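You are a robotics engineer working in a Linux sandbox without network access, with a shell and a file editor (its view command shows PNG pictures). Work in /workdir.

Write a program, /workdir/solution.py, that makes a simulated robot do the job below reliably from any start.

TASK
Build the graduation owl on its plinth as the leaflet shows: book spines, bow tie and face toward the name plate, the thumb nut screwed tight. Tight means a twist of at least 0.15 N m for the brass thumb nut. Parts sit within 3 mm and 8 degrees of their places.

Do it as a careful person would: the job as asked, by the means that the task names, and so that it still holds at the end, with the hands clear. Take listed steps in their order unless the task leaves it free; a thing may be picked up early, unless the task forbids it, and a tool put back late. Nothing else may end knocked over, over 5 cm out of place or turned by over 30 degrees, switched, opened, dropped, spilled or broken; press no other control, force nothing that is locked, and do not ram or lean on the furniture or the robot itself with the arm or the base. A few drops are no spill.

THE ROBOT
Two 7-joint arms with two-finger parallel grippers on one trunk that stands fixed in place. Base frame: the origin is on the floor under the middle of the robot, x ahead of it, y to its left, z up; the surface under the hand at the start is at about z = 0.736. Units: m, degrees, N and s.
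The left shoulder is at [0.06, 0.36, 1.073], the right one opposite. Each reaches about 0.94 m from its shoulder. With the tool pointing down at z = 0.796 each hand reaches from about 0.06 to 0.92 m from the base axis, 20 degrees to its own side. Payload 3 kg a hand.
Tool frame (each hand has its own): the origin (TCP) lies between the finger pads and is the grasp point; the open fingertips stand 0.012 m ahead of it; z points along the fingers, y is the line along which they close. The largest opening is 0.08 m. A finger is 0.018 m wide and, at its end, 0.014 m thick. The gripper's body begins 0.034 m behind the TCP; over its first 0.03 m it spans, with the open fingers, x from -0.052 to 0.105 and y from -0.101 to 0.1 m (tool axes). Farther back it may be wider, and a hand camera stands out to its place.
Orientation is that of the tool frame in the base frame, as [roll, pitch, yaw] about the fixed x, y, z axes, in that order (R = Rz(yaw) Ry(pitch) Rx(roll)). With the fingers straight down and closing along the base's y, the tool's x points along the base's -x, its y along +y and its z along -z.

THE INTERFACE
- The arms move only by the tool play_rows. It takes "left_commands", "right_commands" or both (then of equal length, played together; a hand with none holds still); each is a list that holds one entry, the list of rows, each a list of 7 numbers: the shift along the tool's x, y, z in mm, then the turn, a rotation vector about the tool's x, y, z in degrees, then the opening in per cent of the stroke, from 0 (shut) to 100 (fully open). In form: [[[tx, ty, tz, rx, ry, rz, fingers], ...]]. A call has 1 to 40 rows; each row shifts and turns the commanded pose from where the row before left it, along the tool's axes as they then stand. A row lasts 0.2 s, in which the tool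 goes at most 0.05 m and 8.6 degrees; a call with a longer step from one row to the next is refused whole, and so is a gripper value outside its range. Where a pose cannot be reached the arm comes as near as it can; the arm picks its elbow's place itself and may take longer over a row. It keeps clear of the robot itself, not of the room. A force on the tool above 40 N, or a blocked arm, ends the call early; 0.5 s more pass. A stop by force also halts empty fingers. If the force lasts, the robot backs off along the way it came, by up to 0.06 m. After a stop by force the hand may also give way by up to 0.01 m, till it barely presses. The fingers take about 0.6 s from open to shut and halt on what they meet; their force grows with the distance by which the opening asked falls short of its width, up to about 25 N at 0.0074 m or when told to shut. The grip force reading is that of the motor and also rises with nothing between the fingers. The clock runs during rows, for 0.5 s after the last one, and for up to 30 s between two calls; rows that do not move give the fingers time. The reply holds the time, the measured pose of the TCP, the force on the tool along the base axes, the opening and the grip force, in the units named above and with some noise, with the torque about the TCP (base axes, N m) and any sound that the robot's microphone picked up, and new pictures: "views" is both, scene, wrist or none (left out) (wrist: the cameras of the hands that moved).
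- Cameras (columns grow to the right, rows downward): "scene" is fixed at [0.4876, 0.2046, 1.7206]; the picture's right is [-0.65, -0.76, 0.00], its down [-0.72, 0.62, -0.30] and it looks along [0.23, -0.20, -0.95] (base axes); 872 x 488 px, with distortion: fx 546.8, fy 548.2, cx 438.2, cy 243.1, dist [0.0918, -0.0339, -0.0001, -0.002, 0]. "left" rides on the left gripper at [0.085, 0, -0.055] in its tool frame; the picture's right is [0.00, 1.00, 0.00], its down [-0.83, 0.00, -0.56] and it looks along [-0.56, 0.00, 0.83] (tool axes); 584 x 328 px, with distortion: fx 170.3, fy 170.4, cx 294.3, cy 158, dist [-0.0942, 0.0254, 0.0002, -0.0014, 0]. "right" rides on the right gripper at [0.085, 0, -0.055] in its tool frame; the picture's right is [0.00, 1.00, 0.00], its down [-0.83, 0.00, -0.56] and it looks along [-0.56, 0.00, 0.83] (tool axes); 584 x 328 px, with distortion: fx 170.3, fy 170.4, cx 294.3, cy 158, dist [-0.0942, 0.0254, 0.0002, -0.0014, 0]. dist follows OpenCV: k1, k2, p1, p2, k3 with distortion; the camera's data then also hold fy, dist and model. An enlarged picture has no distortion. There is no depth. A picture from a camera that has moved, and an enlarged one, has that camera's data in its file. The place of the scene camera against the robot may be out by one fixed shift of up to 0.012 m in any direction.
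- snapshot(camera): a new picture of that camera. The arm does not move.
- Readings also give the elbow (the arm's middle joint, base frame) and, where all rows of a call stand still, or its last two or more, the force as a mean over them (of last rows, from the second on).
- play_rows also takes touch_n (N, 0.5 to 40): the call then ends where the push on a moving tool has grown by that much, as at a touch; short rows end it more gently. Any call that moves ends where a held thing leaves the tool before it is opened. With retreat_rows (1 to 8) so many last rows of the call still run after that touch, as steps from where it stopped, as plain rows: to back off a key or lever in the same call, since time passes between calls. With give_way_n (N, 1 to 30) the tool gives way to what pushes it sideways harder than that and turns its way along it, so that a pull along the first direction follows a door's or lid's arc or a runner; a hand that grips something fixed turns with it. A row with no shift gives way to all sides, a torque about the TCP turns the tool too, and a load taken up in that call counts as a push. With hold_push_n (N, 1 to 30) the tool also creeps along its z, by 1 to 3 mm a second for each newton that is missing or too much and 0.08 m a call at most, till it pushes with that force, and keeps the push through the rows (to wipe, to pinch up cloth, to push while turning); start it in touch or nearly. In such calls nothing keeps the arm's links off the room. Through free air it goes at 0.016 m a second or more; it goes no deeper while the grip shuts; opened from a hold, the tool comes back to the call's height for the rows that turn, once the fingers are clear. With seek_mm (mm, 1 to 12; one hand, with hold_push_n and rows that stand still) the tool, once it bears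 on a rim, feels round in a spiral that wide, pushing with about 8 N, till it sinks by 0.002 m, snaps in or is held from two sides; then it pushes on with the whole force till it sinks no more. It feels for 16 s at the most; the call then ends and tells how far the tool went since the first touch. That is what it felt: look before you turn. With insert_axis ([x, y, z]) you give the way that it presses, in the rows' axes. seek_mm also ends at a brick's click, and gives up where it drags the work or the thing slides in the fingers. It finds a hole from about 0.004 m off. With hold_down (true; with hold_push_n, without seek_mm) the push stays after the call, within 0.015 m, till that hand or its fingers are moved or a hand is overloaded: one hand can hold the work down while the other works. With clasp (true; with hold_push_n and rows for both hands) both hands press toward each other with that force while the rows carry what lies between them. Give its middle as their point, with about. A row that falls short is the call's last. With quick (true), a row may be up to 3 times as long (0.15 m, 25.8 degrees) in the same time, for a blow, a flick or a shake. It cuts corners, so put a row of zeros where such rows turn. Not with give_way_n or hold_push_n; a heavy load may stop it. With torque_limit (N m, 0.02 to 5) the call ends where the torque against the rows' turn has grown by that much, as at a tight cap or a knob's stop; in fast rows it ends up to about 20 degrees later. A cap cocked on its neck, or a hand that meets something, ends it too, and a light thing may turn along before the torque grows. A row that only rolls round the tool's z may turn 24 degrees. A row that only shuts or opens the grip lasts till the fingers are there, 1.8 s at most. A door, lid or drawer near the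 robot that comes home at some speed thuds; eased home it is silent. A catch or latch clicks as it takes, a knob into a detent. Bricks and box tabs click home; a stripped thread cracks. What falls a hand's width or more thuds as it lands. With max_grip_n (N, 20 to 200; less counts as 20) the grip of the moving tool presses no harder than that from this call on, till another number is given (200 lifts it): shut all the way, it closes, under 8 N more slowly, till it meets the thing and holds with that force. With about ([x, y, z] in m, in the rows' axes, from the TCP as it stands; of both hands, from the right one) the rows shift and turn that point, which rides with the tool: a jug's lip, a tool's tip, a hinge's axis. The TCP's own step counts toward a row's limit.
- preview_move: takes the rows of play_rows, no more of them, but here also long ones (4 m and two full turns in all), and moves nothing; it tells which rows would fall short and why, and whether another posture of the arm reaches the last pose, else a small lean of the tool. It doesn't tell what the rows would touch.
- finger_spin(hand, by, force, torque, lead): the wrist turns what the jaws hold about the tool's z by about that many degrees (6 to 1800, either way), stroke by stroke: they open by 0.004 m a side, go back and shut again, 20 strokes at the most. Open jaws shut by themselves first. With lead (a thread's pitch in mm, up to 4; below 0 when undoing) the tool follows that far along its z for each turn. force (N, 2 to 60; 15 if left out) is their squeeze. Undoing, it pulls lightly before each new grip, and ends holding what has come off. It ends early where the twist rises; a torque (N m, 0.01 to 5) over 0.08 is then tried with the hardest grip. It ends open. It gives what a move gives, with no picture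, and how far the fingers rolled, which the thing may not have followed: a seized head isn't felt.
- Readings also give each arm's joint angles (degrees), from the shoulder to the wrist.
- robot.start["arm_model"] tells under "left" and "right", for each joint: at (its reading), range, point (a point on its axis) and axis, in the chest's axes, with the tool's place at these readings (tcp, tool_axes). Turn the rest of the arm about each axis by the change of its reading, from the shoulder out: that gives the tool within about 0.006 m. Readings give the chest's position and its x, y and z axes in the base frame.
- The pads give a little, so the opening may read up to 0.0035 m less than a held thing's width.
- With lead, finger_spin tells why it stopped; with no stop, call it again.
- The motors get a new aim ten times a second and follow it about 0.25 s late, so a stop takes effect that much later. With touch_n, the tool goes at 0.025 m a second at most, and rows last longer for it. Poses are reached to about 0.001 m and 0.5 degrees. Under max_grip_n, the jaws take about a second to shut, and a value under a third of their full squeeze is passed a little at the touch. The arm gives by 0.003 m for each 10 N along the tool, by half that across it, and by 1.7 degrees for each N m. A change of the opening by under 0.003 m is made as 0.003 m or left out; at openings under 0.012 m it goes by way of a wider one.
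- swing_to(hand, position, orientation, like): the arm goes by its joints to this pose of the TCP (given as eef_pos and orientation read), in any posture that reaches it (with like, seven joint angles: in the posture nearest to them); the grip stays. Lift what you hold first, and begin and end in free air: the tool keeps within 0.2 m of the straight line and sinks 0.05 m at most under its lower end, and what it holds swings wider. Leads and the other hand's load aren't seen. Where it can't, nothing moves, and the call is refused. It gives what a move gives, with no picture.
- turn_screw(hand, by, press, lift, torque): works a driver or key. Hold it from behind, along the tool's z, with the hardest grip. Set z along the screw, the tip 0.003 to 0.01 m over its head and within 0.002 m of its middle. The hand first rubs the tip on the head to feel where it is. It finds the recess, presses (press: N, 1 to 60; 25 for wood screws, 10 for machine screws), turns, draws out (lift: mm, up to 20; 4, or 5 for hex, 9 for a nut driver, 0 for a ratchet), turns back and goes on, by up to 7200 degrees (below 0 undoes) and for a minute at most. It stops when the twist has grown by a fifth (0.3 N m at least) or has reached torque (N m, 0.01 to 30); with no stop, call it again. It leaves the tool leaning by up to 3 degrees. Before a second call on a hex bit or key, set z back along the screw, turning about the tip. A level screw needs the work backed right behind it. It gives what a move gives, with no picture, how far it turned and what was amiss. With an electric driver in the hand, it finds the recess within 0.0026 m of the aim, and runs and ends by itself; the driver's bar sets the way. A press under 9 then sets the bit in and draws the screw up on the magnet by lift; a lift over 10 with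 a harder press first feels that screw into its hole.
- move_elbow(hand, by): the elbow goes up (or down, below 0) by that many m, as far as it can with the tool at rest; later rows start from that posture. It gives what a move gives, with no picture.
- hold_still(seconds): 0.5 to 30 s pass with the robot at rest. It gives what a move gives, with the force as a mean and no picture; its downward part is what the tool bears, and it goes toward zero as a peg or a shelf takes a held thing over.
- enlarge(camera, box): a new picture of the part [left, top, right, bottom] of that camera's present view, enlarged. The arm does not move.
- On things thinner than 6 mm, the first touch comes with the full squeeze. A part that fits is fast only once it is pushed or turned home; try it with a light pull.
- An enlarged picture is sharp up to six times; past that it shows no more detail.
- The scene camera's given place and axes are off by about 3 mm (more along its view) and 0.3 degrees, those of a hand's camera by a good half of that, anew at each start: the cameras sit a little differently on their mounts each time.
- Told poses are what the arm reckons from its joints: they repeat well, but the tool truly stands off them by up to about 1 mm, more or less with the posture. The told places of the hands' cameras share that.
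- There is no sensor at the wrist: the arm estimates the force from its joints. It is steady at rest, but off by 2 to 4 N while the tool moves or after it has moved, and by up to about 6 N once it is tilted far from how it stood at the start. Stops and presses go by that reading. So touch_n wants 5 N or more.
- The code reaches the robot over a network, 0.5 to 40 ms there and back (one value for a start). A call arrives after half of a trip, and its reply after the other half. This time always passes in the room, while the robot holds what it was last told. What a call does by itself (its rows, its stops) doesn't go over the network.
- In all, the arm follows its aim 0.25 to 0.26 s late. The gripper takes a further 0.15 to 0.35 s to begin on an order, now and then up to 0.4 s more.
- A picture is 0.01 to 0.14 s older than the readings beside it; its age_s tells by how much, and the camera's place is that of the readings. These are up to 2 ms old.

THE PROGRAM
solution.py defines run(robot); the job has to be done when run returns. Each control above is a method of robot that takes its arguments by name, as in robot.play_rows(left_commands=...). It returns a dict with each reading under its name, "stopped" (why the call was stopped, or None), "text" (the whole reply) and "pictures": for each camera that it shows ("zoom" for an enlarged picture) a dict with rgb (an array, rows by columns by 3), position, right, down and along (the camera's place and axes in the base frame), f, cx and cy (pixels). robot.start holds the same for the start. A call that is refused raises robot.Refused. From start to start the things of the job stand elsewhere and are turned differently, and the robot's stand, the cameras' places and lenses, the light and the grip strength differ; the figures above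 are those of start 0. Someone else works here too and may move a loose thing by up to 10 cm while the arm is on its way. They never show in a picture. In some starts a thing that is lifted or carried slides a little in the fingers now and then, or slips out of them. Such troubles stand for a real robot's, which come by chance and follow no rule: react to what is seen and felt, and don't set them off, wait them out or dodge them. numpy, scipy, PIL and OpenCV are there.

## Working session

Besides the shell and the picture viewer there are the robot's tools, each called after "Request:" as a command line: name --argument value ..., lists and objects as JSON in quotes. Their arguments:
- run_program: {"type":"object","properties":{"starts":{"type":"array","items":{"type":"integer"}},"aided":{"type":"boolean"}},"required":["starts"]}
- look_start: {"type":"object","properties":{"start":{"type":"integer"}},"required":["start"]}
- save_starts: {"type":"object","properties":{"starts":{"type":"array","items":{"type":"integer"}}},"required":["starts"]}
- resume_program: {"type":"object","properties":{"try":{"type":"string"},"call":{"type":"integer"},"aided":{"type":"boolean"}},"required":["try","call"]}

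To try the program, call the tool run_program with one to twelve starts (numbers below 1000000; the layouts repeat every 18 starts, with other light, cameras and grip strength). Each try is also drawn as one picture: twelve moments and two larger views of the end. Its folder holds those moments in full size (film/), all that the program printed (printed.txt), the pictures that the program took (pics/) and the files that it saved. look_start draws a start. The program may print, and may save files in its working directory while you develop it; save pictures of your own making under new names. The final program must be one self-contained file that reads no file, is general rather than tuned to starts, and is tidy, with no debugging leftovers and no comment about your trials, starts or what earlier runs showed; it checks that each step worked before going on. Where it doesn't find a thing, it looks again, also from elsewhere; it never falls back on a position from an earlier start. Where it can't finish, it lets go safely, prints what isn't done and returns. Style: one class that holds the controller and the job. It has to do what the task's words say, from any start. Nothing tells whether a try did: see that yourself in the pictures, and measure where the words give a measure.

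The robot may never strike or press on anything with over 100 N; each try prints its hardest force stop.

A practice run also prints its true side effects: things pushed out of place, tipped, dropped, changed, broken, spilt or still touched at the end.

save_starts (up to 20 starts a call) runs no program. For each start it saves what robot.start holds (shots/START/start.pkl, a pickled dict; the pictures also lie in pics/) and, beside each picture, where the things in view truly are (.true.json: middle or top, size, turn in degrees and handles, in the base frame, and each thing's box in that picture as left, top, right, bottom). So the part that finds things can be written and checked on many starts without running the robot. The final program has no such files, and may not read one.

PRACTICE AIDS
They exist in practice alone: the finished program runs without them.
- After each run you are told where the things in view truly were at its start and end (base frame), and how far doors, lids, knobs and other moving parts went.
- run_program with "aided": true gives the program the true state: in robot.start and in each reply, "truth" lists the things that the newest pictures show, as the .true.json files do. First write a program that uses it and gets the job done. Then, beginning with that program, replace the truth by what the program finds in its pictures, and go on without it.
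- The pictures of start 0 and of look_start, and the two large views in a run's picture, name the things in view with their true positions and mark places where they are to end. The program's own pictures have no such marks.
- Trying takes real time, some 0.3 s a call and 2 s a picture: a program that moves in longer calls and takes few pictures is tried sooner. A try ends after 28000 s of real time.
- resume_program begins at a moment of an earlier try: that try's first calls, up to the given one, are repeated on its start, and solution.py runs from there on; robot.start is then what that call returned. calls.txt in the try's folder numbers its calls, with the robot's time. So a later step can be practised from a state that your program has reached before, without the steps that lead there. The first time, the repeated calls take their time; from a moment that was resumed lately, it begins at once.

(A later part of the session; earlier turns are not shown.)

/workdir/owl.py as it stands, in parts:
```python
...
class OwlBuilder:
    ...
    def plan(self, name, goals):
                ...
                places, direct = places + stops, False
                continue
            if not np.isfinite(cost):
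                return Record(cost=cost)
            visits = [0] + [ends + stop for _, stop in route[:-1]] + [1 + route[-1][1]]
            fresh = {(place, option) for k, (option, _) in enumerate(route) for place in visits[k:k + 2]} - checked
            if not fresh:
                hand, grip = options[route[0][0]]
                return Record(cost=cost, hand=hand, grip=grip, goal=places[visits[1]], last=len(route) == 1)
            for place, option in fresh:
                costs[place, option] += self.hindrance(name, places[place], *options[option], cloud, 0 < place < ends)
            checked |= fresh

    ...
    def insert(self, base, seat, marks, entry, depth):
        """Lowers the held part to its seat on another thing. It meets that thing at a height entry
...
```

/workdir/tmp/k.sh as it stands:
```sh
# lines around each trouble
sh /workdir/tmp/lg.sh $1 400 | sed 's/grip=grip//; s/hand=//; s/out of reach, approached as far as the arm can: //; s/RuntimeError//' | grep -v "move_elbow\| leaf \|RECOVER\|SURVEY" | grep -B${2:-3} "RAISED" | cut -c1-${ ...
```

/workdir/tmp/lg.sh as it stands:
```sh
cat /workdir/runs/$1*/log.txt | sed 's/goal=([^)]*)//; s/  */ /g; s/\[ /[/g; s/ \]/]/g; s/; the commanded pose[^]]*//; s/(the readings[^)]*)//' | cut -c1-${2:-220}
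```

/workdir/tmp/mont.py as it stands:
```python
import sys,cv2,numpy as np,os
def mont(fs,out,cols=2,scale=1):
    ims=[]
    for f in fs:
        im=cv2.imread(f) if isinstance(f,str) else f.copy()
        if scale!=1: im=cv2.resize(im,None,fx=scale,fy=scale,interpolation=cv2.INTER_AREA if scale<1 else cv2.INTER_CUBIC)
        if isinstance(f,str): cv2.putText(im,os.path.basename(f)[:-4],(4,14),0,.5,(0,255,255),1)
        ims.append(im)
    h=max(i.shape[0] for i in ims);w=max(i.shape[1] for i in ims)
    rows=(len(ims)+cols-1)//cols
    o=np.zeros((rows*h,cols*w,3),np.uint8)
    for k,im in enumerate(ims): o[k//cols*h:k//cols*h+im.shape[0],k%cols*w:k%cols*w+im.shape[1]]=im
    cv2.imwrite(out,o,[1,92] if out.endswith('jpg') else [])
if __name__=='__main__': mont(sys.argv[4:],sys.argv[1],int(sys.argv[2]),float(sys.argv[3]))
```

```bash
cd /workdir && cat tmp/case.py; cat tmp/sv.py; cat tmp/reg.py; cat tmp/data.py | head -60
```

```text
from data import *
import glob
def load(run):
    d=glob.glob(f'/workdir/runs/{run}*')[0]
    D=pickle.load(open(d+'/cases.pkl','rb'));D['by']={c['k']:c for c in D['cases']}
    import json
    D['raw']={}
    for f in sorted(glob.glob(d+'/pics/*zoom.json')):
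        j=json.load(open(f));D['raw'].setdefault(round(j['f']),[]).append(dict(j,file=f[:-4]+'png'))
    D['whole']=[dict(json.load(open(f)),file=f[:-4]+'png') for h in HANDS for f in sorted(glob.glob(d+f'/pics/*{h}.json'))]
    return D
def pic(j): return dict(j,rgb=cv2.imread(j['file'])[...,::-1].copy())
def num(j): return int(j['file'].split('/')[-1].split('_')[0])
def pano(D,v):
    Zs={num(j):j for L in D['raw'].values() for j in L};sharp=v['f']==360
    L=[j for j in D['whole'] if norm(v['position']-j['position'])<.006 and norm(v['axes'][2]-j['along'])<.0002 and (not sharp or all(num(j)-k in Zs for k in range(1,7)))]
    if L: j=L[0];return panorama(pic(j),[pic(Zs[num(j)-k]) for k in range(1,7) if sharp])
def raw(D,v):
    L=[j for k in(-1,0,1) for j in D['raw'].get(round(v['f'])+k,[]) if norm(v['centre']-(j['cx'],j['cy']))<.3 and norm(v['position']-j['position'])<.006 and norm(v['axes'][2]-j['along'])<.0003]
    return min(L,key=lambda j:norm(v['axes'][2]-j['along'])+norm(v['axes'][0]-j['right'])) if L else None
def views(D,c):
    out=[]
    for i in c['views']:
        v=dict(D['views'][i]);v['rgb']=cv2.imdecode(v['rgb'],1).astype(np.float32)/160;v['maps']={}
        v['screens']=[(shape(*[solid('any',q*1000,0) for q in f]),p) for f,p in v['screens']]
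        j=raw(D,v)
        if j: v['rgb']=make_view(dict(j,rgb=unclipped(cv2.imread(j['file'])[...,::-1])),tint=v['tint']).rgb;v['file']=j['file']
        if v['size'][0] in(1404,663) and (p:=pano(D,v)): v['rgb']=make_view(p,tint=v['tint']).rgb
        v['palette']=GLARE if v['palette'][0,1]>10 else PALETTE
        out.append(Record(**v))
    return out
def others(c,*but): return [(SHAPES[n],p) for n,p in c['known'].items() if n!=c['name'] and n not in but]
def builder(c,left=.33):
    st=pickle.load(open('/workdir/shots/0/start.pkl','rb'))
    b=OwlBuilder(Record(start=st,Refused=KeyError));b.reading=dict(st);b.known=dict(c['known']);b.built=dict(c['built']);b.held=c['held'] and Record(**c['held'])
    for h in HANDS:
        a=b.arms[h];a.picture=st['pictures'][h];cam=np.eye(4);cam[:3]=np.transpose([a.picture[k] for k in ("right","down","along","position")]);a.mount=inv(b.tool(h))@cam
        b.reading[h+'_eef_pos']=c['tools'][h][:3,3];b.reading[h+'_orientation']=Rotation.from_matrix(c['tools'][h][:3,:3]).as_euler('xyz',degrees=True);a.aim=b.tool(h)
    if b.held: b.reading[b.held.hand+'_opening']=b.held.width/1000;b.arms[b.held.hand].jaws=0
    b.table=Record(z=c['z'],left=left,bare=(GRID[...,0]>.52)&(GRID[...,0]<.95)&(abs(GRID[...,1])<.33))
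    b.sites=[p[:2,3] for n,p in b.known.items() if n!='leaflet'];b.wall=max(.55,max(p[1] for p in b.sites)+.25);b.handled=set(b.built)
    b.owl=joined([(SHAPES['plinth'],np.eye(4))]+[(SHAPES[n],p) for n,p in b.built.items()])
    return b
def states(run): return sorted(glob.glob(f'/workdir/runs/{run}/state*.pkl'),key=lambda f:int(f.split('state')[-1][:-4]))
def restored(run,k,cls=OwlBuilder):
    st=pickle.load(open('/workdir/shots/0/start.pkl','rb'));b=cls(Record(start=st,Refused=KeyError));b.reading=dict(st)
    vars(b).update(pickle.load(open(states(run)[k],'rb')))
    if not b.sites: b.sites=[p[:2,3] for n,p in b.known.items() if n!='leaflet']
    return b
"""first survey of runs, redone offline"""
from case import *
from multiprocessing import Pool
def one(run):
    cv2.setNumThreads(1)
    D=load(run);c=[c for c in D['cases'] if c['kind']=='survey'][0];V=views(D,c)[:5];b=builder(c);b.known={};b.built={};b.handled=set();b.sites=[];b.wall=.55
    t=time.process_time();b.table=map_table(V,table_height(V));Q={};f=b.find
    def find(n,v): r=f(n,v);Q[n]=r[0];return r
    b.find=find;dbt=b.identify(V);b.note_room(dbt);o=[]
    for n in SHAPES:
        T=c['truth'].get(n.replace('second ',''));e=''
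        if n not in b.known: e='MISSING'
        elif T and n!='leaflet':
            p=b.known[n];m=placed(p,SHAPES[n].middle[None])[0];tt=min(T,key=lambda t:norm(t['centre']-m));sym=SYMMETRY.get(n,360)
            d=norm(m-tt['centre'])*1000;y=(np.degrees(np.arctan2(p[1,0],p[0,0]))-tt['yaw']+sym/2)%sym-sym/2
            if d>4 or (abs(y)>12 and tt['tilt']<30): e=f'ERR{d:.0f},{y:.0f}'
        if n=='leaflet' and n in b.known: e='t%.0f'%np.degrees(np.arccos(min(1,b.known[n][2,2])))
        o.append(f"{n[:3]}{Q[n]:.2f}{'?'*(n in dbt)}{e}")
    pickle.dump({k:getattr(b,k) for k in('known','table','wall','clutter','sites','arms')},open(f'/workdir/tmp/lay/{run}.pkl','wb'))
    return f"{run} {time.process_time()-t:.0f}s "+' '.join(o)
if __name__=='__main__':
    runs=sys.argv[1:] or [f.split('/')[-2] for f in sorted(glob.glob('/workdir/runs/019_*/cases.pkl')+glob.glob('/workdir/runs/020_*/cases.pkl'))]
    for l in Pool(2).imap(one,runs): print(l,flush=True)
"""re-grades saved cases: python reg.py kind name runs..."""
from case import *
kind,name=sys.argv[1:3]
for run in sys.argv[3:]:
    D=load(run);out=[]
    for c in D['cases']:
        if c['kind']==kind and name in c['name']:
            V=views(D,c);n=c['name'];q=grade(SHAPES[n],c['known'][n],V,others(c),[.3]*6,.001)[0];q1=grade(SHAPES[n],c['known'][n],V[-1:],others(c),[.3]*6,.001)[0]
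            out.append(f"{c['k']}:{q:.2f}/{q1:.2f}" if len(V)>1 else f"{c['k']}:{q:.2f}")
    print(run,*out)
import sys; sys.path[:0]=['/workdir','/workdir/tmp']
import pickle,time
from owl import *
from mont import mont
np.set_printoptions(precision=2,suppress=True,linewidth=170)
NAMES={'owl plinth':'plinth','red wooden book':'red book','green wooden book':'green book','blue wooden book':'blue book','owl body':'body','owl wing':'wing','bow tie collar':'collar','owl head':'head','mortarboard':'mortarboard','gold tassel':'tassel','brass thumb nut':'nut','wing stand':'stand','owl leaflet':'leaflet'}
def tpose(t):
    n=NAMES[t['name']]; m=SHAPES[n].middle
    if n=='leaflet': m=np.array([0,.0965,.1325])
    return n,shift(*t['centre'])@turn(Z,t['yaw'])@shift(*-m)
def survey(i):
    S=pickle.load(open(f'/workdir/runs/009_start{i}/survey.pkl','rb'))
    T=[tpose(t) for t in S['truth'].values() if t['name'] in NAMES and t['tilt']<3]
    return S,T
def close():
    L=[l for l in pickle.load(open('/workdir/runs/004_start9/log.pkl','rb')) if 'dist' not in l[2]]
    def F(n,x,y,yaw,z=0):
        m=SHAPES[n].middle; return shift(x,y,.731+z)@turn(Z,yaw)@shift(-m[0],-m[1],0)
    return {n:(F(n,*a),L[i:j]) for n,a,i,j in [('red book',(.554,.433,12),0,5),('body',(.666,.517,-21),5,10),('head',(.697,.432,-3),10,15),('wing',(.669,.356,24),15,20),('collar',(.616,.169,61),20,25),('nut',(.669,-.037,0),25,30),('tassel',(.669,.067,-96,.046),30,35),('mortarboard',(.763,.032,169),35,39),('plinth',(.73,.178,-36),41,51)]}
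def show(v): return np.clip(v.rgb[...,::-1]*165,0,255).astype(np.uint8).copy()
def draw(v,items,others=(),im=None,crop=False,s=1):
    im=show(v) if im is None else im
    if s!=1: im=cv2.resize(im,None,fx=s,fy=s,interpolation=cv2.INTER_CUBIC)
    for form,pose in items:
        p=visible_edges(form,pose,v,others,2000)[0]
        for u in (project(v,p)+.5)*s-.5: cv2.circle(im,tuple(np.round(u*16).astype(int)),6,(0,255,0),-1,cv2.LINE_AA,4)
    if crop:
        q=project(v,placed(pose,form.corners))*s;c=(q.min(0)+q.max(0))/2
        im=cv2.getRectSubPix(im,(crop,crop),tuple(np.round(c)+.5))
    return im
def dif(a,b):
    return np.r_[(a[:3,3]-b[:3,3])*1000,rotvec(a@inv(b))]
def calib(S):
    off={}
    for h in HANDS:
        out=[]
        for hh,tool,op,z in S['fingers']:
            if hh!=h: continue
            f=pad_shape(op*1000);v=make_view(z)
            best=max((fit(f,tool@at(0,dy,dz),[v],(3,3,3,.01,.01,.01),reach=3*MM) for dy in(-2,0,2) for dz in (-2,0,2)),key=lambda a:a[1])
            out.append(-(inv(tool)@best[0])[:3,3])
        off[h]=out[0]
    return off
def sviews(S):
    off=calib(S)
    return [make_view(panorama(full,tiles),tool[:3,:3]@off[h],[(shape(*hand_shape(round(op*1000)).solids[:5]),tool)]) for h,tool,op,full,tiles in S['views']]
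```

```bash
cd /workdir && sh tmp/lg.sh 026_start1 210 | grep -v "move_elbow" | sed 's/grip=grip//; s/hand=//' | awk '/ADD second wing/{f=1} f' | head -90
```

```text
 275 363 ADD second wing
 275 363 plan second wing -> cost=inf 1s
 275 363 BRING_IN_REACH collar head tassel mortarboard second wing nut
 275 363 SLIDE_OUT second wing
 278 376 measure second wing #54 q1.50 (846.0,-63.1,736.9 y76.4 t0.0) moved [1.1 0.7 -0.1 -0. -0. -1.9] err[-0.6 -0.7 0.3 y-1 T0]
 280 382 follow FAILED right (850.1,-63.0,798.6 y178.3 t154.7) aim (849.0,-63.2,794.1 y178.2 t155.0) [17.7, 68.6, 6.2, 57.1, -27.0, 33.3, 40.5] [0.2, -0.6, 4.6]
 288 390 examine second wing None 
 288 390 RAISED RuntimeError('the second wing is not to be seen') ['add:1754']
 288 390 RECOVER
 289 393 SURVEY second wing
 331 417 identify 5s z0.7372 wall0.55 doubt [] missing [] #55 q1.19
 331 417 leaf plin[-1.6 -0.5 1.2 y-0 T0] stan[-0.9 -0.6 0.2 y0 T0] red [-1.3 -0.6 0.7 y-0 T0] gree[-1.2 -0.6 0.7 y-0 T0] blue[-0.2 -0.6 0.7 y-0 T0] body[-0.8 0.7 -0.3 y1 T0] head[-1.2 -0.9 0.3 y-0 T0] mort[-1.2
 331 417 ADD second wing
 331 417 plan second wing -> cost=inf 0s
 331 417 BRING_IN_REACH collar head tassel mortarboard second wing nut
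 331 417 SLIDE_OUT second wing
 333 429 measure second wing #56 q1.33 (841.6,-56.3,745.3 y63.3 t77.4) moved [-0.6 1.5 0.2 0.6 -0.4 -1.2] err[-0.9 0.0 -0.3 y-1 T78]
 335 434 follow FAILED right (864.5,-72.6,781.2 y178.6 t154.5) aim (864.4,-72.7,777.0 y178.5 t154.6) [18.1, 74.3, 4.5, 49.1, -22.4, 34.2, 35.8] [-0.1, -2.1, 4.3]
 336 436 follow FAILED right (864.0,-101.7,774.5 y178.3 t154.8) aim (864.4,-102.7,779.0 y178.5 t154.6) [15.3, 71.5, 4.9, 55.7, -22.3, 30.2, 34.5] [1.4, -1.1, -0.1]
 343 442 examine second wing None 
 343 442 RAISED RuntimeError('the second wing is not to be seen') ['add:1754']
 343 442 RECOVER
 344 445 SURVEY second wing
 386 469 identify 7s z0.7372 wall0.55 doubt ['second wing'] missing [] #57 q1.18
 386 469 leaf plin[-1.6 -0.5 1.2 y-0 T0] stan[-1.0 -0.6 0.2 y0 T0] red [-1.2 -0.7 0.7 y-0 T0] gree[-1.2 -0.7 0.7 y-0 T0] blue[-0.2 -0.6 0.7 y-0 T0] body[-0.8 0.6 -0.3 y1 T0] head[-1.0 -0.7 0.3 y1 T0] mort[-1.4 
 390 484 examine second wing #58 q0.96 (838.8,-60.6,739.9 y148.0 t65.5) err[0.2 -0.3 0.4 y-0 T67]
 390 484 ADD second wing
 390 484 plan second wing -> cost=inf 0s
 390 484 BRING_IN_REACH collar head tassel mortarboard second wing nut
 390 484 SLIDE_OUT second wing
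 392 489 measure second wing #59 q1.26 (838.2,-60.4,739.7 y147.1 t65.5) moved [-0.7 0.2 -0.2 -0. 0.1 -0.6] err[-0.6 -0.4 0.2 y-1 T67]
 394 494 follow FAILED right (862.5,-73.7,772.1 y179.3 t155.1) aim (861.4,-73.2,767.9 y179.4 t155.1) [22.4, 75.1, -3.7, 49.1, -11.1, 33.3, 30.9] [-1.5, -0.8, 4.3]
 396 498 follow FAILED right (868.3,-99.7,815.5 y179.4 t155.1) aim (868.6,-98.8,820.5 y179.3 t155.0) [20.1, 67.2, -2.8, 57.4, -10.7, 32.4, 28.1] [-0.5, -2.2, -0.7]
 400 504 examine second wing #60 q1.16 (844.8,-79.5,739.9 y154.0 t65.5) err[0.4 -0.1 0.4 y-0 T67]
 400 504 plan second wing -> cost=inf 0s
 400 504 BRING_IN_REACH collar head tassel mortarboard second wing nut
 400 504 SLIDE_OUT second wing
 402 509 measure second wing #61 q1.24 (844.6,-79.2,739.7 y153.5 t65.5) moved [-0.2 0.3 -0.2 -0. 0.1 -0.4] err[0.1 0.0 0.2 y-1 T67]
 410 527 examine second wing None 
 410 527 RAISED RuntimeError('the second wing is not to be seen') ['add:1754']
 410 527 RECOVER
 411 530 SURVEY second wing
 453 553 identify 19s z0.7372 wall0.55 doubt [] missing [] #62 q1.17
 453 553 leaf plin[-1.4 -0.6 1.2 y-0 T0] stan[-0.8 -0.8 0.2 y0 T0] red [-1.1 -0.8 0.7 y-0 T0] gree[-1.1 -0.7 0.7 y-0 T0] blue[-0.0 -0.7 0.7 y-0 T0] body[-0.7 0.6 -0.3 y1 T0] head[-1.2 -0.7 0.3 y3 T0] mort[-1.5 
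 453 553 ADD second wing
 453 553 plan second wing -> cost=26.74 right (z[-1. 0.3 -0.] x[-0. 0. 1.] at[5.8 -1.6 29.4]) last=True 0s
 458 563 measure second wing #63 q1.43 (843.7,-100.8,740.6 y-140.6 t67.9) moved [1.1 1.4 -1.1 2.4 -3.2 2.5] err[0.7 0.5 -0.3 y0 T67]
 460 566 measure second wing #64 q1.32 (843.7,-101.1,741.0 y-141.3 t67.2) moved [-0.1 -0.3 0.4 -0.1 -0.7 0.1] err[0.6 0.3 0.4 y-0 T67]
 465 574 grasp True #65 q1.51 moved [0.3 1. 0.1 -0.4 0.3 -0.5] (844.3,-101.5,761.3 y-142.1 t66.7) err[0.2 -0.0 -0.1 y-0 T67] op34.6
 465 574 plan second wing -> cost=23.99 right (z[-1. 0.3 -0.] x[-0. 0. 1.] at[5.5 -1.8 28.9]) last=True 0s
 465 574 MOUNT (759.6,-38.1,808.1 y-94.1 t0.1)
 472 592 measure body #66 q1.39 (762.3,-4.9,799.8 y-94.8 t0.1) moved [0.9 -0.4 1.2 0. -0. -0.6] err[0.3 0.2 0.8 y0 T0]
 473 592 grasp True #67 q1.34 moved [-0.3 -0.4 -0.1 -0.2 0.1 0.2] (685.4,5.6,850.3 y-94.4 t0.3) err[-0.0 0.3 0.7 y-0 T0] op34.6
 475 596 grasp True #68 q1.36 moved [0.3 0.4 -0.1 0.1 -0.1 0.] (760.0,-37.5,832.8 y-94.8 t0.2) err[0.6 0.4 1.2 y0 T1] op34.6
 477 600 lower 6 -> 5.58 2s
 478 600 grasp True #69 q1.35 moved [-0.1 -0.3 0.1 -0.2 -0.3 0.2] (759.4,-37.6,813.7 y-94.9 t0.5) err[0.1 0.4 1.0 y0 T1] op34.6
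 479 601 lower 5.30 -> 5.46 1s
 482 604 measure second wing #70 q1.22 (760.0,-34.5,808.2 y-95.1 t3.9) moved [0.4 2.7 -0.1 3.9 -0.3 -0.3] err[0.5 -0.3 0.9 y-0 T4]
 482 604 ADD collar
 482 604 plan collar -> cost=2.48 right (z[0. 0.7 -0.7] x[0. 0.7 0.7] at[-0. -2. 18.3]) last=True 1s
 486 617 measure collar #71 q1.55 (632.1,-245.3,736.3 y-155.7 t0.0) moved [1.4 0.7 -1. 0. 0. 0.] err[0.0 -0.6 -0.7 y0 T0]
 488 620 measure collar #72 q1.49 (632.0,-245.2,736.6 y-155.7 t0.1) moved [-0.1 0.1 0.3 0.1 0. -0.1] err[-0.0 -0.5 -0.4 y0 T0]
 493 627 grasp True #73 q1.46 moved [-0.7 0.2 0. -0.2 -0.1 0.3] (632.7,-245.3,757.0 y-156.7 t0.1) err[-0.2 0.5 -0.0 y0 T0] op25.6
 493 627 plan collar -> cost=0.99 right (z[-0. 0.7 -0.7] x[-0. 0.7 0.7] at[0.3 -2. 19.]) last=True 0s
 493 627 MOUNT (762.0,-5.6,851.7 y-94.1 t0.1)
 494 630 !! play_rows ['stopped in row 6 (right hand): the held thing left the tool] 
 494 630 RAISED RuntimeError('the collar has slipped out of the hand') ['mount:1708', 'insert:1624', 'sight:1390', 'travel:1090', 'reach:1033', 'follow:1029']
 494 630 RECOVER
 496 633 SURVEY collar
 540 670 identify 3s z0.7372 wall0.55 doubt [] missing [] #74 q1.21
 540 670 leaf plin[-2.1 -0.3 1.2 y-0 T0] stan[-0.8 -0.5 0.2 y0 T0] red [-1.7 -0.4 0.7 y-0 T0] gree[-1.7 -0.4 0.7 y-0 T0] blue[-0.7 -0.4 0.7 y-0 T0] body[-0.3 0.5 0.8 y0 T0] head[-1.3 -0.6 0.3 y3 T0] mort[-1.1 -
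 540 670 ADD collar
 540 670 plan collar -> cost=inf 0s
 540 670 BRING_IN_REACH collar head tassel mortarboard nut
 540 670 SLIDE_OUT collar
 542 680 measure collar #75 q1.37 (673.4,-183.3,750.8 y-130.0 t89.9) moved [1.4 0.7 -0.1 -0.1 -0. 0.3] err[-0.4 0.0 -0.1 y-3 T90]
 550 698 examine collar None 
 550 698 RAISED RuntimeError('the collar is not to be seen') ['add:1754']
 550 698 RECOVER
 551 702 SURVEY collar
 595 736 identify 21s z0.7372 wall0.55 doubt [] missing [] #76 q1.23
 595 736 leaf plin[-2.0 -0.5 1.2 y-0 T0] stan[-0.7 -0.6 0.2 y0 T0] red [-1.6 -0.6 0.7 y-0 T0] gree[-1.6 -0.6 0.7 y-0 T0] blue[-0.6 -0.6 0.7 y-0 T0] body[-0.3 0.3 0.8 y0 T0] head[-1.1 -0.6 0.3 y3 T0] mort[-1.1 -
 595 736 ADD collar
 595 736 plan collar -> cost=inf 0s
 595 736 BRING_IN_REACH collar head tassel mortarboard nut
 595 736 SLIDE_OUT collar
 597 771 measure collar #77 q1.32 (675.2,-180.4,750.7 y-136.3 t89.9) moved [0.5 1.2 -0.1 -0.1 -0. 0.3] err[-0.4 0.2 -0.2 y-5 T90]
 605 792 examine collar None 
 605 792 RAISED RuntimeError('the collar is not to be seen') ['add:1754']
 605 792 RECOVER
```

View /workdir/runs/026_start1/film.png

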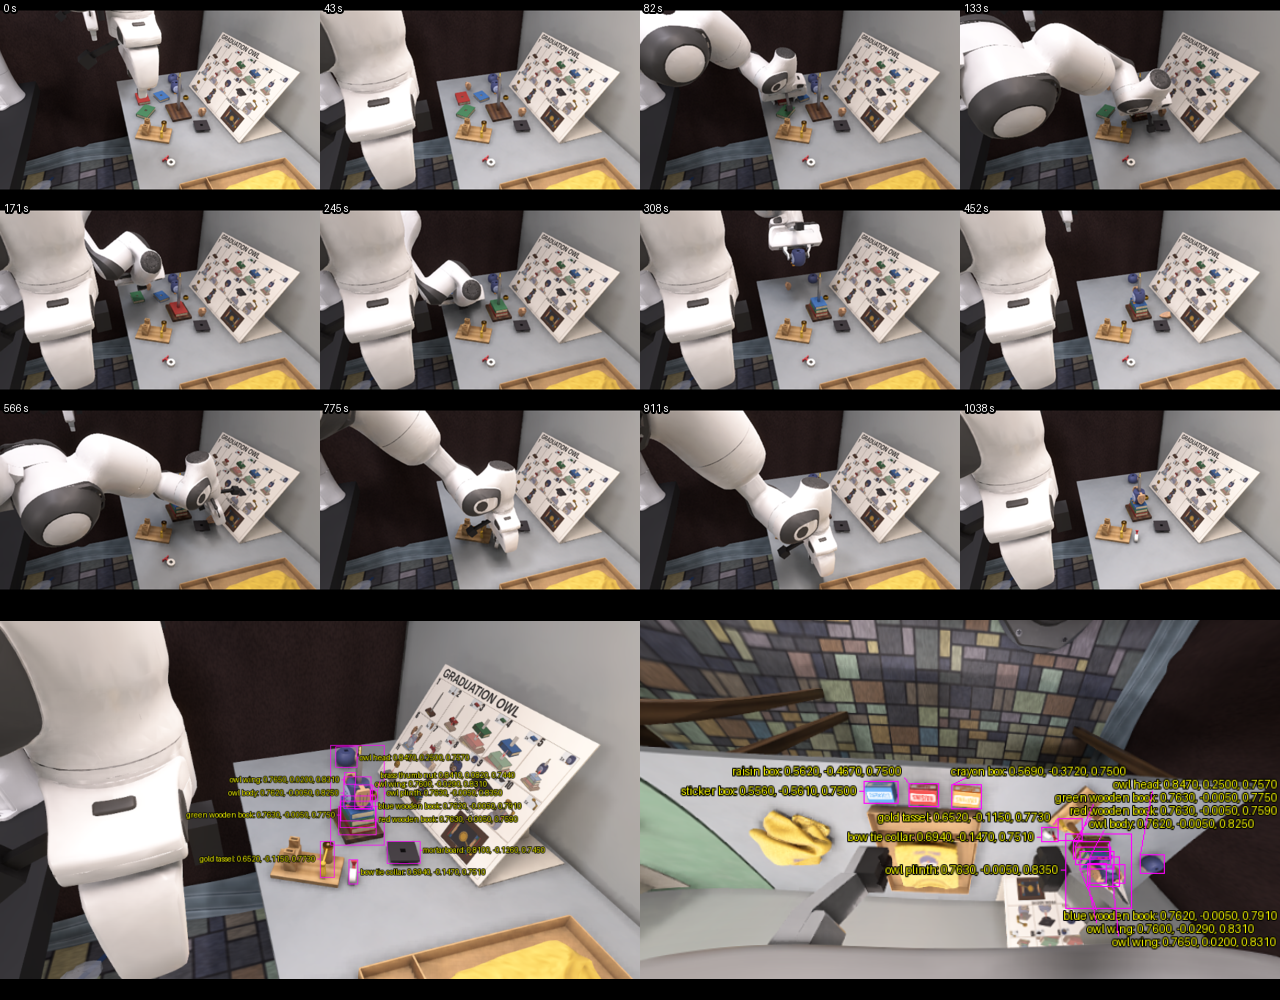

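```bash
cd /workdir && cat tmp/t7.py; for s in 7 8; do sh tmp/k.sh 026_start$s 4 190 | head -42; echo =======; done
```

```text
from case import *
from dev import fmt
for run,n in(('019_start6','blue book'),('019_start4','collar'),('019_start10','collar')):
    b=restored(run,-1);G=GRIPS[n];c=b.rate(G,b.known[n])[0];cloud=b.cloud(n)
    print(run,n,fmt(b.known[n]),'leaflet',fmt(b.known.get('leaflet')),len(b.clutter))
    for k in np.argsort(c)[:7]:
        if np.isfinite(c[k]):
            h=HANDS[k//len(G)];g=G[k%len(G)];tool=b.known[n]@g.pose
            hit={m:round(rise_needed(b.arm_at(h,tool,g.width+8),summit([(SHAPES[m],p)]),0,.0015)*1000) for m,p in b.known.items() if m!=n}
            print(' ',h,fmt(g),'%.1f'%c[k],{m:v for m,v in hit.items() if v>0},b.hindrance(n,b.known[n],h,g,cloud,False))
    e=b.rate(G,b.known['plinth']@OWL[n])[0];print('  goal',np.sort(e)[:5])
 212 298 SLIDE_OUT second wing
 214 305 measure second wing #50 q1.66 (692.3,141.8,739.5 y-48.9 t0.1) moved [-0.2 -0.3 -0.1 -0. -0.1 -0.4] err[-1.2 -0.1 0.8 y0 T0]
 216 310 follow FAILED left (693.0,141.3,797.9 y179.4 t179.7) aim (692.2,141.8,794.0 y179.6 t179.9) [26.0, 42.9, -7.6, 98.2, 8.0, 39.2, 13.7] [-2.0, 1.4, 7.1]
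 222 324 examine second wing None 
 222 324 RAISED ('the second wing is not to be seen') ['add:1754']
--
 267 363 measure second wing #52 q1.34 (669.2,163.8,747.6 y89.3 t77.4) moved [-0.1 -0.1 -0.1 0.2 -0. -0.2] err[-1.2 -0.7 0.0 y0 T78]
 269 368 follow FAILED left (645.7,157.6,780.6 y179.5 t179.8) aim (644.2,158.7,776.5 y179.8 t179.8) [7.7, 38.8, 11.2, 110.1, -13.2, 32.1, 27.2] [0.0, 0.0, 8.1]
 270 371 follow FAILED left (643.1,109.7,774.3 y179.9 t179.8) aim (644.2,108.7,778.5 y179.8 t179.8) [12.5, 41.5, 10.9, 106.0, -13.4, 33.8, 31.8] [-0.5, 0.7, 0.6]
 275 379 examine second wing None 
 275 379 RAISED ('the second wing is not to be seen') ['add:1754']
--
 334 449 follow FAILED left (652.0,131.0,780.5 y-179.9 t179.4) aim (652.3,131.5,776.5 y-179.8 t179.4) [35.7, 41.2, -14.8, 106.5, 17.9, 34.1, 9.7] [-3.0, 0.4, 9.1]
 335 450 !! play_rows ['stopped in row 1 (left hand): the force on the tool passed its limit at 40 N ] 
 335 450 follow FAILED left (649.6,118.2,780.6 y-179.8 t179.4) aim (644.5,102.5,778.5 y-179.8 t179.4) [37.2, 41.4, -15.1, 106.0, 17.3, 34.2, 11.6] [0.9, 0.0, -0.2]
 340 462 examine second wing None 
 340 462 RAISED ('the second wing is not to be seen') ['add:1754']
--
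 491 688 measure head #87 q1.50 (788.2,94.6,865.5 y-80.4 t0.5) moved [0. 0.3 0.4 -0.3 0.2 0.3] err[0.1 -0.7 0.5 y1 T0]
 491 688 ADD mortarboard
 491 688 plan mortarboard -> cost=1.21 right (z[-0. -0.3 -0.9] x[-0. -0.9 0.3] at[0. 18. 16.8]) last=True 0s
 496 698 measure mortarboard #88 q0.28 (786.9,-137.0,739.8 y35.3 t0.0) moved [0. 0. 0. -0. 0. 0.] err[-0.1 -0.0 0.8 y0 T0]
 496 698 RAISED ('the mortarboard is not where it was') ['add:1766', 'pick:1576', 'approach:1559', 'measure:1331']
 539 735 identify 1s z0.7397 wall0.66 doubt [] missing [] #89 q1.20
 539 735 ADD mortarboard
 539 735 plan mortarboard -> cost=1.22 right (z[-0. -0.3 -0.9] x[-0. -0.9 0.3] at[0. 18. 16.8]) last=True 0s
 543 768 measure mortarboard #90 q0.15 (786.8,-137.0,739.8 y35.3 t0.0) moved [0. 0. 0. -0. -0. -0.] err[-0.2 0.0 0.8 y0 T0]
 543 768 RAISED ('the mortarboard is not where it was') ['add:1766', 'pick:1576', 'approach:1559', 'measure:1331']
 586 804 identify 1s z0.7397 wall0.66 doubt [] missing [] #91 q1.18
 586 804 ADD mortarboard
 586 804 plan mortarboard -> cost=1.22 right (z[-0. -0.3 -0.9] x[-0. -0.9 0.3] at[0. 18. 16.8]) last=True 0s
 592 816 measure mortarboard #92 q0.22 (787.0,-137.1,739.8 y35.3 t0.0) moved [0. 0. 0. 0. -0. -0.] err[0.0 -0.1 0.8 y0 T0]
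 592 816 RAISED ('the mortarboard is not where it was') ['add:1766', 'pick:1576', 'approach:1559', 'measure:1331']
 635 852 identify 1s z0.7397 wall0.66 doubt [] missing [] #93 q1.20
 635 852 ADD mortarboard
 635 852 plan mortarboard -> cost=1.21 right (z[-0. -0.3 -0.9] x[-0. -0.9 0.3] at[0. 18. 16.8]) last=True 0s
 639 862 measure mortarboard #94 q0.10 (786.7,-137.0,739.8 y35.2 t0.0) moved [0. 0. 0. -0. -0. -0.] err[-0.3 0.0 0.8 y0 T0]
 639 862 RAISED ('the mortarboard is not where it was') ['add:1766', 'pick:1576', 'approach:1559', 'measure:1331']
 682 898 identify 1s z0.7397 wall0.66 doubt [] missing [] #95 q1.22
 682 898 ADD mortarboard
 682 898 plan mortarboard -> cost=1.22 right (z[-0. -0.3 -0.9] x[-0. -0.9 0.3] at[0. 18. 16.8]) last=True 0s
 688 910 measure mortarboard #96 q0.18 (786.7,-137.1,739.8 y35.4 t0.0) moved [0. 0. 0. -0. 0. -0.] err[-0.3 -0.1 0.8 y0 T0]
=======
 280 382 SET_ASIDE
 282 388 !! play_rows ["stopped in row 3 (left hand): the force on the tool changed by as much as was asked] 
 282 388 follow FAILED left (639.3,122.6,777.4 y-0.0 t156.7) aim (638.8,123.0,777.0 y-0.0 t156.7) [0.5, 40.6, 18.0, 121.4, -16.1, -0.8, -154.1] [-0.1, 1.1, 2.2]
 282 388 lower 0 -> 0.44 3s
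 284 391 RAISED ('the second wing is not to be seen') ['add:1754']
--
 381 494 measure head #84 q1.28 (774.3,120.7,870.8 y-90.2 t0.6) moved [0.1 0.2 -0.1 0.3 0.2 -0.1] err[-0.9 0.5 -0.2 y-0 T0]
 381 494 ADD mortarboard
 381 494 plan mortarboard -> cost=1.00 right (z[-0. -0.6 -0.8] x[-0. -0.8 0.6] at[0. 18.7 17.3]) last=True 0s
 386 504 measure mortarboard #85 q0.18 (761.4,-114.8,744.7 y40.6 t0.0) moved [0. 0. 0. 0. 0. -0.] err[-2.6 -1.8 -0.3 y-0 T0]
 386 504 RAISED ('the mortarboard is not where it was') ['add:1766', 'pick:1576', 'approach:1559', 'measure:1331']
 429 537 identify 1s z0.7447 wall0.69 doubt [] missing [] #86 q1.05
 429 537 ADD mortarboard
 429 537 plan mortarboard -> cost=0.95 right (z[-0. -0.6 -0.8] x[-0. -0.8 0.6] at[0. 18.7 17.3]) last=True 0s
 433 547 measure mortarboard #87 q0.18 (761.4,-114.7,744.7 y40.7 t0.0) moved [0. 0. 0. -0. 0. 0.] err[-2.6 -1.7 -0.3 y-0 T0]
 433 547 RAISED ('the mortarboard is not where it was') ['add:1766', 'pick:1576', 'approach:1559', 'measure:1331']
 476 582 identify 1s z0.7447 wall0.69 doubt [] missing [] #88 q1.08
 476 582 ADD mortarboard
 476 582 plan mortarboard -> cost=0.96 right (z[-0. -0.6 -0.8] x[-0. -0.8 0.6] at[0. 18.7 17.3]) last=True 0s
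 480 592 measure mortarboard #89 q0.19 (761.3,-114.7,744.7 y40.6 t0.0) moved [0. 0. 0. 0. 0. 0.] err[-2.7 -1.7 -0.3 y-0 T0]
 480 592 RAISED ('the mortarboard is not where it was') ['add:1766', 'pick:1576', 'approach:1559', 'measure:1331']
 523 627 identify 1s z0.7447 wall0.69 doubt [] missing [] #90 q1.03
 523 627 ADD mortarboard
 523 627 plan mortarboard -> cost=0.96 right (z[-0. -0.6 -0.8] x[-0. -0.8 0.6] at[0. 18.7 17.3]) last=True 0s
 527 637 measure mortarboard #91 q0.16 (761.3,-114.6,744.7 y40.6 t0.0) moved [0. 0. 0. 0. -0. 0.] err[-2.7 -1.6 -0.3 y-0 T0]
 527 637 RAISED ('the mortarboard is not where it was') ['add:1766', 'pick:1576', 'approach:1559', 'measure:1331']
 570 672 identify 2s z0.7447 wall0.69 doubt [] missing [] #92 q1.09
 570 672 ADD mortarboard
 570 672 plan mortarboard -> cost=0.95 right (z[-0. -0.6 -0.8] x[-0. -0.8 0.6] at[0. 18.7 17.3]) last=True 0s
 574 683 measure mortarboard #93 q0.18 (761.3,-114.6,744.7 y40.6 t0.0) moved [0. 0. 0. 0. 0. -0.] err[-2.7 -1.6 -0.3 y-0 T0]
 574 683 RAISED ('the mortarboard is not where it was') ['add:1766', 'pick:1576', 'approach:1559', 'measure:1331']
 617 740 identify 1s z0.7447 wall0.69 doubt [] missing [] #94 q1.07
 617 740 ADD mortarboard
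 617 740 plan mortarboard -> cost=0.95 right (z[-0. -0.6 -0.8] x[-0. -0.8 0.6] at[0. 18.7 17.3]) last=True 0s
 621 750 measure mortarboard #95 q0.14 (761.3,-114.7,744.7 y40.7 t0.0) moved [0. 0. 0. -0. -0. 0.] err[-2.7 -1.7 -0.3 y-0 T0]
 621 750 RAISED ('the mortarboard is not where it was') ['add:1766', 'pick:1576', 'approach:1559', 'measure:1331']
 664 785 identify 1s z0.7447 wall0.69 doubt [] missing [] #96 q1.09
 664 785 ADD mortarboard
 664 785 plan mortarboard -> cost=0.95 right (z[-0. -0.6 -0.8] x[-0. -0.8 0.6] at[0. 18.7 17.3]) last=True 0s
 668 794 measure mortarboard #97 q0.16 (761.3,-114.7,744.7 y40.7 t0.0) moved [0. 0. 0. -0. 0. -0.] err[-2.7 -1.7 -0.3 y-0 T0]
 668 794 RAISED ('the mortarboard is not where it was') ['add:1766', 'pick:1576', 'approach:1559', 'measure:1331']
=======
```

```bash
cd /workdir && cat tmp/mont.py; python - <<'EOF'
import sys; sys.path.insert(0,'tmp')
from mont import mont
import cv2
mont([cv2.imread(f) for f in ('runs/026_start7/ov/088.jpg','runs/026_start8/ov/085.jpg')],'tmp/o.jpg',2)
EOF
```

```text
import sys,cv2,numpy as np,os
def mont(fs,out,cols=2,scale=1):
    ims=[]
    for f in fs:
        im=cv2.imread(f) if isinstance(f,str) else f.copy()
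        if scale!=1: im=cv2.resize(im,None,fx=scale,fy=scale,interpolation=cv2.INTER_AREA if scale<1 else cv2.INTER_CUBIC)
        if isinstance(f,str): cv2.putText(im,os.path.basename(f)[:-4],(4,14),0,.5,(0,255,255),1)
        ims.append(im)
    h=max(i.shape[0] for i in ims);w=max(i.shape[1] for i in ims)
    rows=(len(ims)+cols-1)//cols
    o=np.zeros((rows*h,cols*w,3),np.uint8)
    for k,im in enumerate(ims): o[k//cols*h:k//cols*h+im.shape[0],k%cols*w:k%cols*w+im.shape[1]]=im
    cv2.imwrite(out,o,[1,92] if out.endswith('jpg') else [])
if __name__=='__main__': mont(sys.argv[4:],sys.argv[1],int(sys.argv[2]),float(sys.argv[3]))
```

View /workdir/tmp/o.jpg

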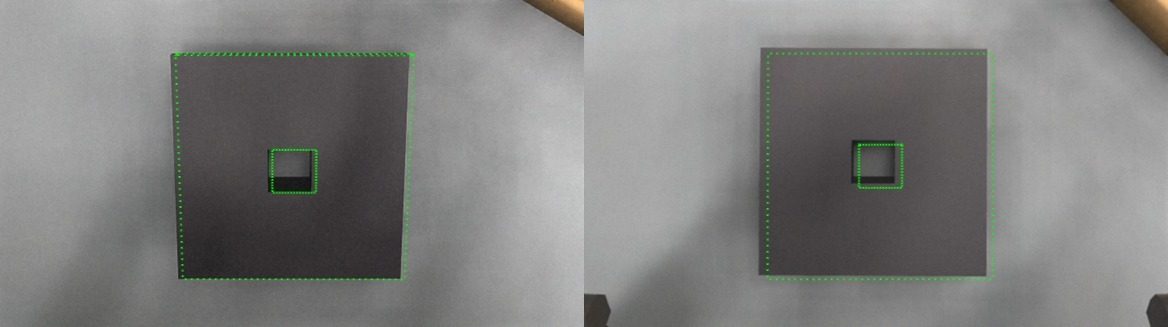

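```bash
cd /workdir && f(){ sh tmp/lg.sh $1 ${4:-175} | grep -v "move_elbow\| leaf " | sed 's/grip=grip//; s/hand=//' | awk "/$2/{f=1} f" | head -$3; echo ======; }; f 026_start7 "plan wing" 9; f 026_start8 "ADD second wing" 12; f 026_start12 "ADD second wing" 22 ; sh tmp/lg.sh 026_start5 200 | grep -B3 -A3 "passed its limit";  f 026_start5 TIGHTEN 30 140
```

```text
 188 262 plan wing -> cost=34.58 left (z[-0.1 0. -1.] x[-1. 0. 0.1] at[0.4 0. 33.4]) last=False 2s
 188 262 plan wing -> cost=1.85 left (z[-0.7 0. -0.7] x[0.7 -0. -0.7] at[4.7 -0. 32.4]) last=True 0s
 188 262 plan second wing -> cost=34.28 left (z[0.1 0. -1.] x[-1. 0. -0.1] at[-0.4 0. 33.4]) last=False 1s
 188 262 plan second wing -> cost=17.04 left (z[-0.1 0. -1.] x[-1. 0. 0.1] at[0.4 0. 33.4]) last=False 1s
 188 262 ADD wing
 188 262 plan wing -> cost=1.85 left (z[-0.7 0. -0.7] x[0.7 -0. -0.7] at[4.7 -0. 32.4]) last=True 0s
 191 272 measure wing #42 q1.36 (679.2,202.4,738.3 y82.6 t0.3) moved [1.4 1.1 -1.2 -0.2 0.3 -1.8] err[0.4 0.7 -0.3 y-1 T0]
 193 275 measure wing #43 q1.25 (679.1,202.5,738.6 y82.3 t0.7) moved [-0.1 0.2 0.3 -0.2 0.3 -0.4] err[0.4 1.0 0.0 y-2 T0]
 198 282 grasp True #44 q1.04 moved [0.6 -0.3 0.9 0.1 -0.1 -0.6] (678.8,202.5,757.9 y82.6 t0.5) err[0.2 0.8 -0.7 y-1 T0] op34.8
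======
 268 367 ADD second wing
 268 367 plan second wing -> cost=8.85 left (z[-0.3 0.2 -0.9] x[-1. -0.1 0.3] at[1.2 -1. 33.1]) last=True 1s
 272 373 measure second wing #65 q1.56 (738.5,-72.1,744.3 y174.9 t0.3) moved [0.7 1. -0.2 0.2 -0.1 0.5] err[-0.8 0.2 -1.3 y-0 T0]
 275 375 measure second wing #66 q1.55 (738.5,-72.0,744.5 y175.0 t0.3) moved [0.1 0.1 0.2 0.1 0. 0.] err[-0.7 0.3 -1.1 y-0 T0]
 280 382 grasp True #67 q1.62 moved [0.1 -0.8 -0.7 0.4 0. -0.2] (738.5,-71.4,765.2 y175.6 t0.2) err[-0.8 0.0 -0.4 y-0 T0] op33.9
 280 382 plan second wing -> cost=inf 3s
 280 382 SET_ASIDE
 282 388 !! play_rows ["stopped in row 3 (left hand): the force on the tool changed by as much as was asked] 
 282 388 follow FAILED left (639.3,122.6,777.4 y-0.0 t156.7) aim (638.8,123.0,777.0 y-0.0 t156.7) [0.5, 40.6, 18.0, 121.4, -16.1, -0.8, -154.1] [-0.1, 1.1, 2.2]
 282 388 lower 0 -> 0.44 3s
 284 391 RAISED RuntimeError('the second wing is not to be seen') ['add:1754']
 284 391 RECOVER
======
 303 400 ADD second wing
 303 400 plan second wing -> cost=46.49 left (z[-0.3 0. -1.] x[-1. 0. 0.3] at[1.2 0. 33.2]) last=True 2s
 303 400 BRING_IN_REACH collar tassel second wing mortarboard head nut
 303 400 SLIDE_OUT second wing
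 305 408 measure second wing #64 q1.64 (607.5,50.7,738.5 y-91.6 t0.1) moved [0. 0.2 0. -0.1 -0. -0.5] err[0.6 0.5 -0.1 y0 T0]
 307 414 follow FAILED left (608.2,50.8,798.1 y179.4 t180.0) aim (607.4,50.7,793.0 y179.5 t179.9) [36.3, 37.4, -6.9, 108.3, 7.4, 34.7, 24.1] [-2.1, 0.2, 10.0]
 309 417 follow FAILED left (637.7,50.5,839.6 y179.9 t179.9) aim (638.8,50.5,844.3 y179.9 t179.6) [35.1, 36.1, -7.5, 103.0, 6.6, 41.3, 24.0] [0.2, -0.8, 0.1]
 313 424 examine second wing None 
 313 424 RAISED RuntimeError('the second wing is not to be seen') ['add:1754']
 313 424 RECOVER
 314 427 SURVEY second wing
 355 447 identify 3s z0.7387 wall0.77 doubt [] missing [] #65 q1.38
 355 447 ADD second wing
 355 447 plan second wing -> cost=inf 0s
 355 447 BRING_IN_REACH collar tassel second wing mortarboard head nut
 355 447 SLIDE_OUT second wing
 358 459 measure second wing #66 q1.46 (601.6,55.7,746.9 y-92.6 t77.3) moved [0.4 0.2 0.3 -0.6 -0.1 -0.2] err[0.3 0.4 -0.6 y0 T78]
 360 464 follow FAILED left (628.0,60.0,780.8 y179.7 t179.4) aim (626.7,60.2,775.8 y179.8 t179.4) [19.6, 41.2, 8.4, 105.0, -9.4, 33.9, 33.3] [-2.3, 1.1, 12.0]
 361 469 follow FAILED left (625.7,160.3,773.3 y179.6 t179.2) aim (626.7,160.2,777.8 y179.8 t179.4) [10.8, 37.1, 8.1, 114.4, -8.5, 29.1, 24.4] [-0.7, -0.8, -0.2]
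 366 478 examine second wing None 
 366 478 RAISED RuntimeError('the second wing is not to be seen') ['add:1754']
 366 478 RECOVER
======
 509 1005 follow_owl left -> 0.15 4s col-1 hea-1 mor-1 tas-21 nut34 h97 err[0.7 0.3 -0.0 y-1 T0] (783.5,171.7,939.4 y28.6 t179.9)
 516 1023 nip_up left -> 0.11 41s
 519 1023 follow_owl left -> 0.02 6s col-1 hea-1 mor-1 tas-21 nut-8 h97 err[-0.9 1.9 -8.0 y-2 T1] (784.4,170.7,936.5 y28.1 t179.7)
 524 1035 !! play_rows ['stopped in row 1 (left hand): the force on the tool passed its limit at 40 N ] 
 526 1038 nip_up left -> 0.31 25s
 529 1038 follow_owl left -> 0.52 5s col0 hea0 mor0 tas-20 nut-8 h97 err[-0.1 0.6 -0.0 y-1 T0] (788.0,169.2,947.9 y73.3 t179.8)
 536 1055 nip_up left -> 0.11 38s
 460 617 TIGHTEN left
 461 671 !! finger_spin ['fingers rolled: 450.0', 'strokes: 7'] [-6.9, 48.8, 32.4, 70.8, -26.0, 67.6, -181.2]
 464 671 follow_owl left -> 0.53 5s col0 hea0 mor0 tas-20 nut-36 h102 err[0.4 0.3 -0.2 y-0 T0] (785.1,174.1,943.4 y-27.6 t179.9)
 466 738 !! finger_spin ['fingers rolled: 372.0', 'strokes: 8'] [-7.7, 49.8, 33.9, 70.4, -27.6, 68.0, -190.4]
 469 738 follow_owl left -> 0.17 5s col0 hea0 mor0 tas-20 nut-46 h101 err[1.0 -0.5 -0.2 y-0 T0] (785.3,174.0,938.5 y-37.4 t179.6)
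 471 790 !! finger_spin ['fingers rolled: 206.0', 'strokes: 6', 'stopped: the twist at the wrist rose to the torque asked for'] [7.9, 44.4, 
 474 790 follow_owl left -> 0.71 5s col0 hea0 mor0 tas-19 nut107 h100 err[-0.5 0.8 -0.2 y0 T0] (785.2,173.9,938.4 y118.6 t179.4)
 476 802 !! finger_spin ['fingers rolled: 40.0', 'strokes: 1'] [3.5, 45.0, 15.8, 72.2, -12.2, 64.2, -81.5]
 479 802 follow_owl left -> 0.27 5s col0 hea0 mor0 tas-19 nut70 h100 err[0.0 0.5 -0.2 y0 T0] (784.6,174.8,940.2 y78.4 t179.9)
 481 875 !! finger_spin ['fingers rolled: 450.0', 'strokes: 9'] [13.5, 44.4, 1.2, 71.9, -0.9, 63.9, 3.5]
 484 875 follow_owl left -> 0.23 5s col0 hea0 mor0 tas-19 nut-17 h99 err[-0.9 -0.6 -0.1 y-0 T0] (784.8,173.7,938.0 y168.7 t179.9)
 486 935 !! finger_spin ['fingers rolled: 450.0', 'strokes: 8'] [4.1, 45.6, 15.6, 71.3, -12.7, 65.0, -80.9]
 489 935 follow_owl left -> 7.01 5s col0 hea0 mor0 tas-19 nut-101 h98 err[0.7 0.2 -0.1 y-0 T0] (784.3,170.7,938.6 y78.5 t179.5)
 491 972 !! finger_spin ['fingers rolled: 171.0', 'strokes: 4', 'stopped: the twist at the wrist rose to the torque asked for'] [4.3, 45.4, 
 494 972 follow_owl left -> 0.72 5s col0 hea-1 mor-1 tas-20 nut81 h97 err[0.5 0.4 -0.1 y-1 T0] (784.2,170.4,939.3 y81.9 t179.8)
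 496 988 !! finger_spin ['fingers rolled: 2.0', 'strokes: 2', 'stopped: the twist at the wrist rose to the torque asked for'] [4.2, 45.4, 15
 499 988 follow_owl left -> 0.13 5s col-1 hea-1 mor-1 tas-20 nut80 h97 err[0.4 0.6 -0.0 y-1 T0] (784.2,171.7,939.8 y81.2 t179.7)
 506 1005 nip_up left -> 0.09 43s
 509 1005 follow_owl left -> 0.15 4s col-1 hea-1 mor-1 tas-21 nut34 h97 err[0.7 0.3 -0.0 y-1 T0] (783.5,171.7,939.4 y28.6 t179.9)
 516 1023 nip_up left -> 0.11 41s
 519 1023 follow_owl left -> 0.02 6s col-1 hea-1 mor-1 tas-21 nut-8 h97 err[-0.9 1.9 -8.0 y-2 T1] (784.4,170.7,936.5 y28.1 t179.7)
 524 1035 !! play_rows ['stopped in row 1 (left hand): the force on the tool passed its limit at 40 N ] 
 526 1038 nip_up left -> 0.31 25s
 529 1038 follow_owl left -> 0.52 5s col0 hea0 mor0 tas-20 nut-8 h97 err[-0.1 0.6 -0.0 y-1 T0] (788.0,169.2,947.9 y73.3 t179.8)
 536 1055 nip_up left -> 0.11 38s
 539 1055 follow_owl left -> 0.21 4s col0 hea0 mor0 tas-20 nut-52 h97 err[0.8 0.0 -0.0 y-0 T0] (785.6,168.9,938.9 y27.7 t179.9)
 546 1073 nip_up left -> 0.29 42s
 549 1073 follow_owl left -> 5.07 5s col-1 hea-1 mor-1 tas-21 nut-93 h97 err[1.2 0.1 -0.0 y-1 T0] (785.8,167.9,938.7 y28.0 t179.9)
 552 1079 measure nut #113 q1.36 (790.6,166.8,925.2 y61.6 t0.2) moved [0.8 0.5 1.7 0.1 -0.2 0.1] err[1.6 0.8 1.6 y2 T0]
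 552 1079 RECOVER
======
```

```bash
cd /workdir/runs/026_start5 && sed -n 508,528p calls.txt | cut -c1-260; ls pics | tail -24 | tr '\n' ' '
```

```text
508 1005.9 s enlarge
509 1006.1 s snapshot
510 1012.1 s play_rows
511 1014.0 s play_rows
512 1015.5 s play_rows
513 1016.5 s play_rows
514 1019.4 s play_rows
515 1021.7 s play_rows
516 1023.0 s play_rows
517 1023.2 s snapshot
518 1023.5 s enlarge
519 1023.7 s snapshot
520 1029.7 s play_rows
521 1031.6 s play_rows
522 1033.1 s play_rows
523 1034.2 s play_rows
524 1035.3 s play_rows
525 1036.8 s play_rows
526 1038.1 s play_rows
527 1038.2 s snapshot
528 1038.5 s enlarge
569_left.json 569_left.png 577_left.json 577_left.png 578_zoom.json 578_zoom.png 579_left.json 579_left.png 588_left.json 588_left.png 589_zoom.json 589_zoom.png 590_left.json 590_left.png 598_left.json 598_left.png 599_zoom.json 599_zoom.png 600_left.json 600_left.png 602_zoom.json 602_zoom.png 603_left.json 603_left.png 
```

```bash
cd /workdir/runs/026_start5 && python ../../tmp/mont.py ../../tmp/o.jpg 2 1 pics/557_left.png pics/558_zoom.png pics/567_left.png pics/568_zoom.png
```

```text
(no output)
```

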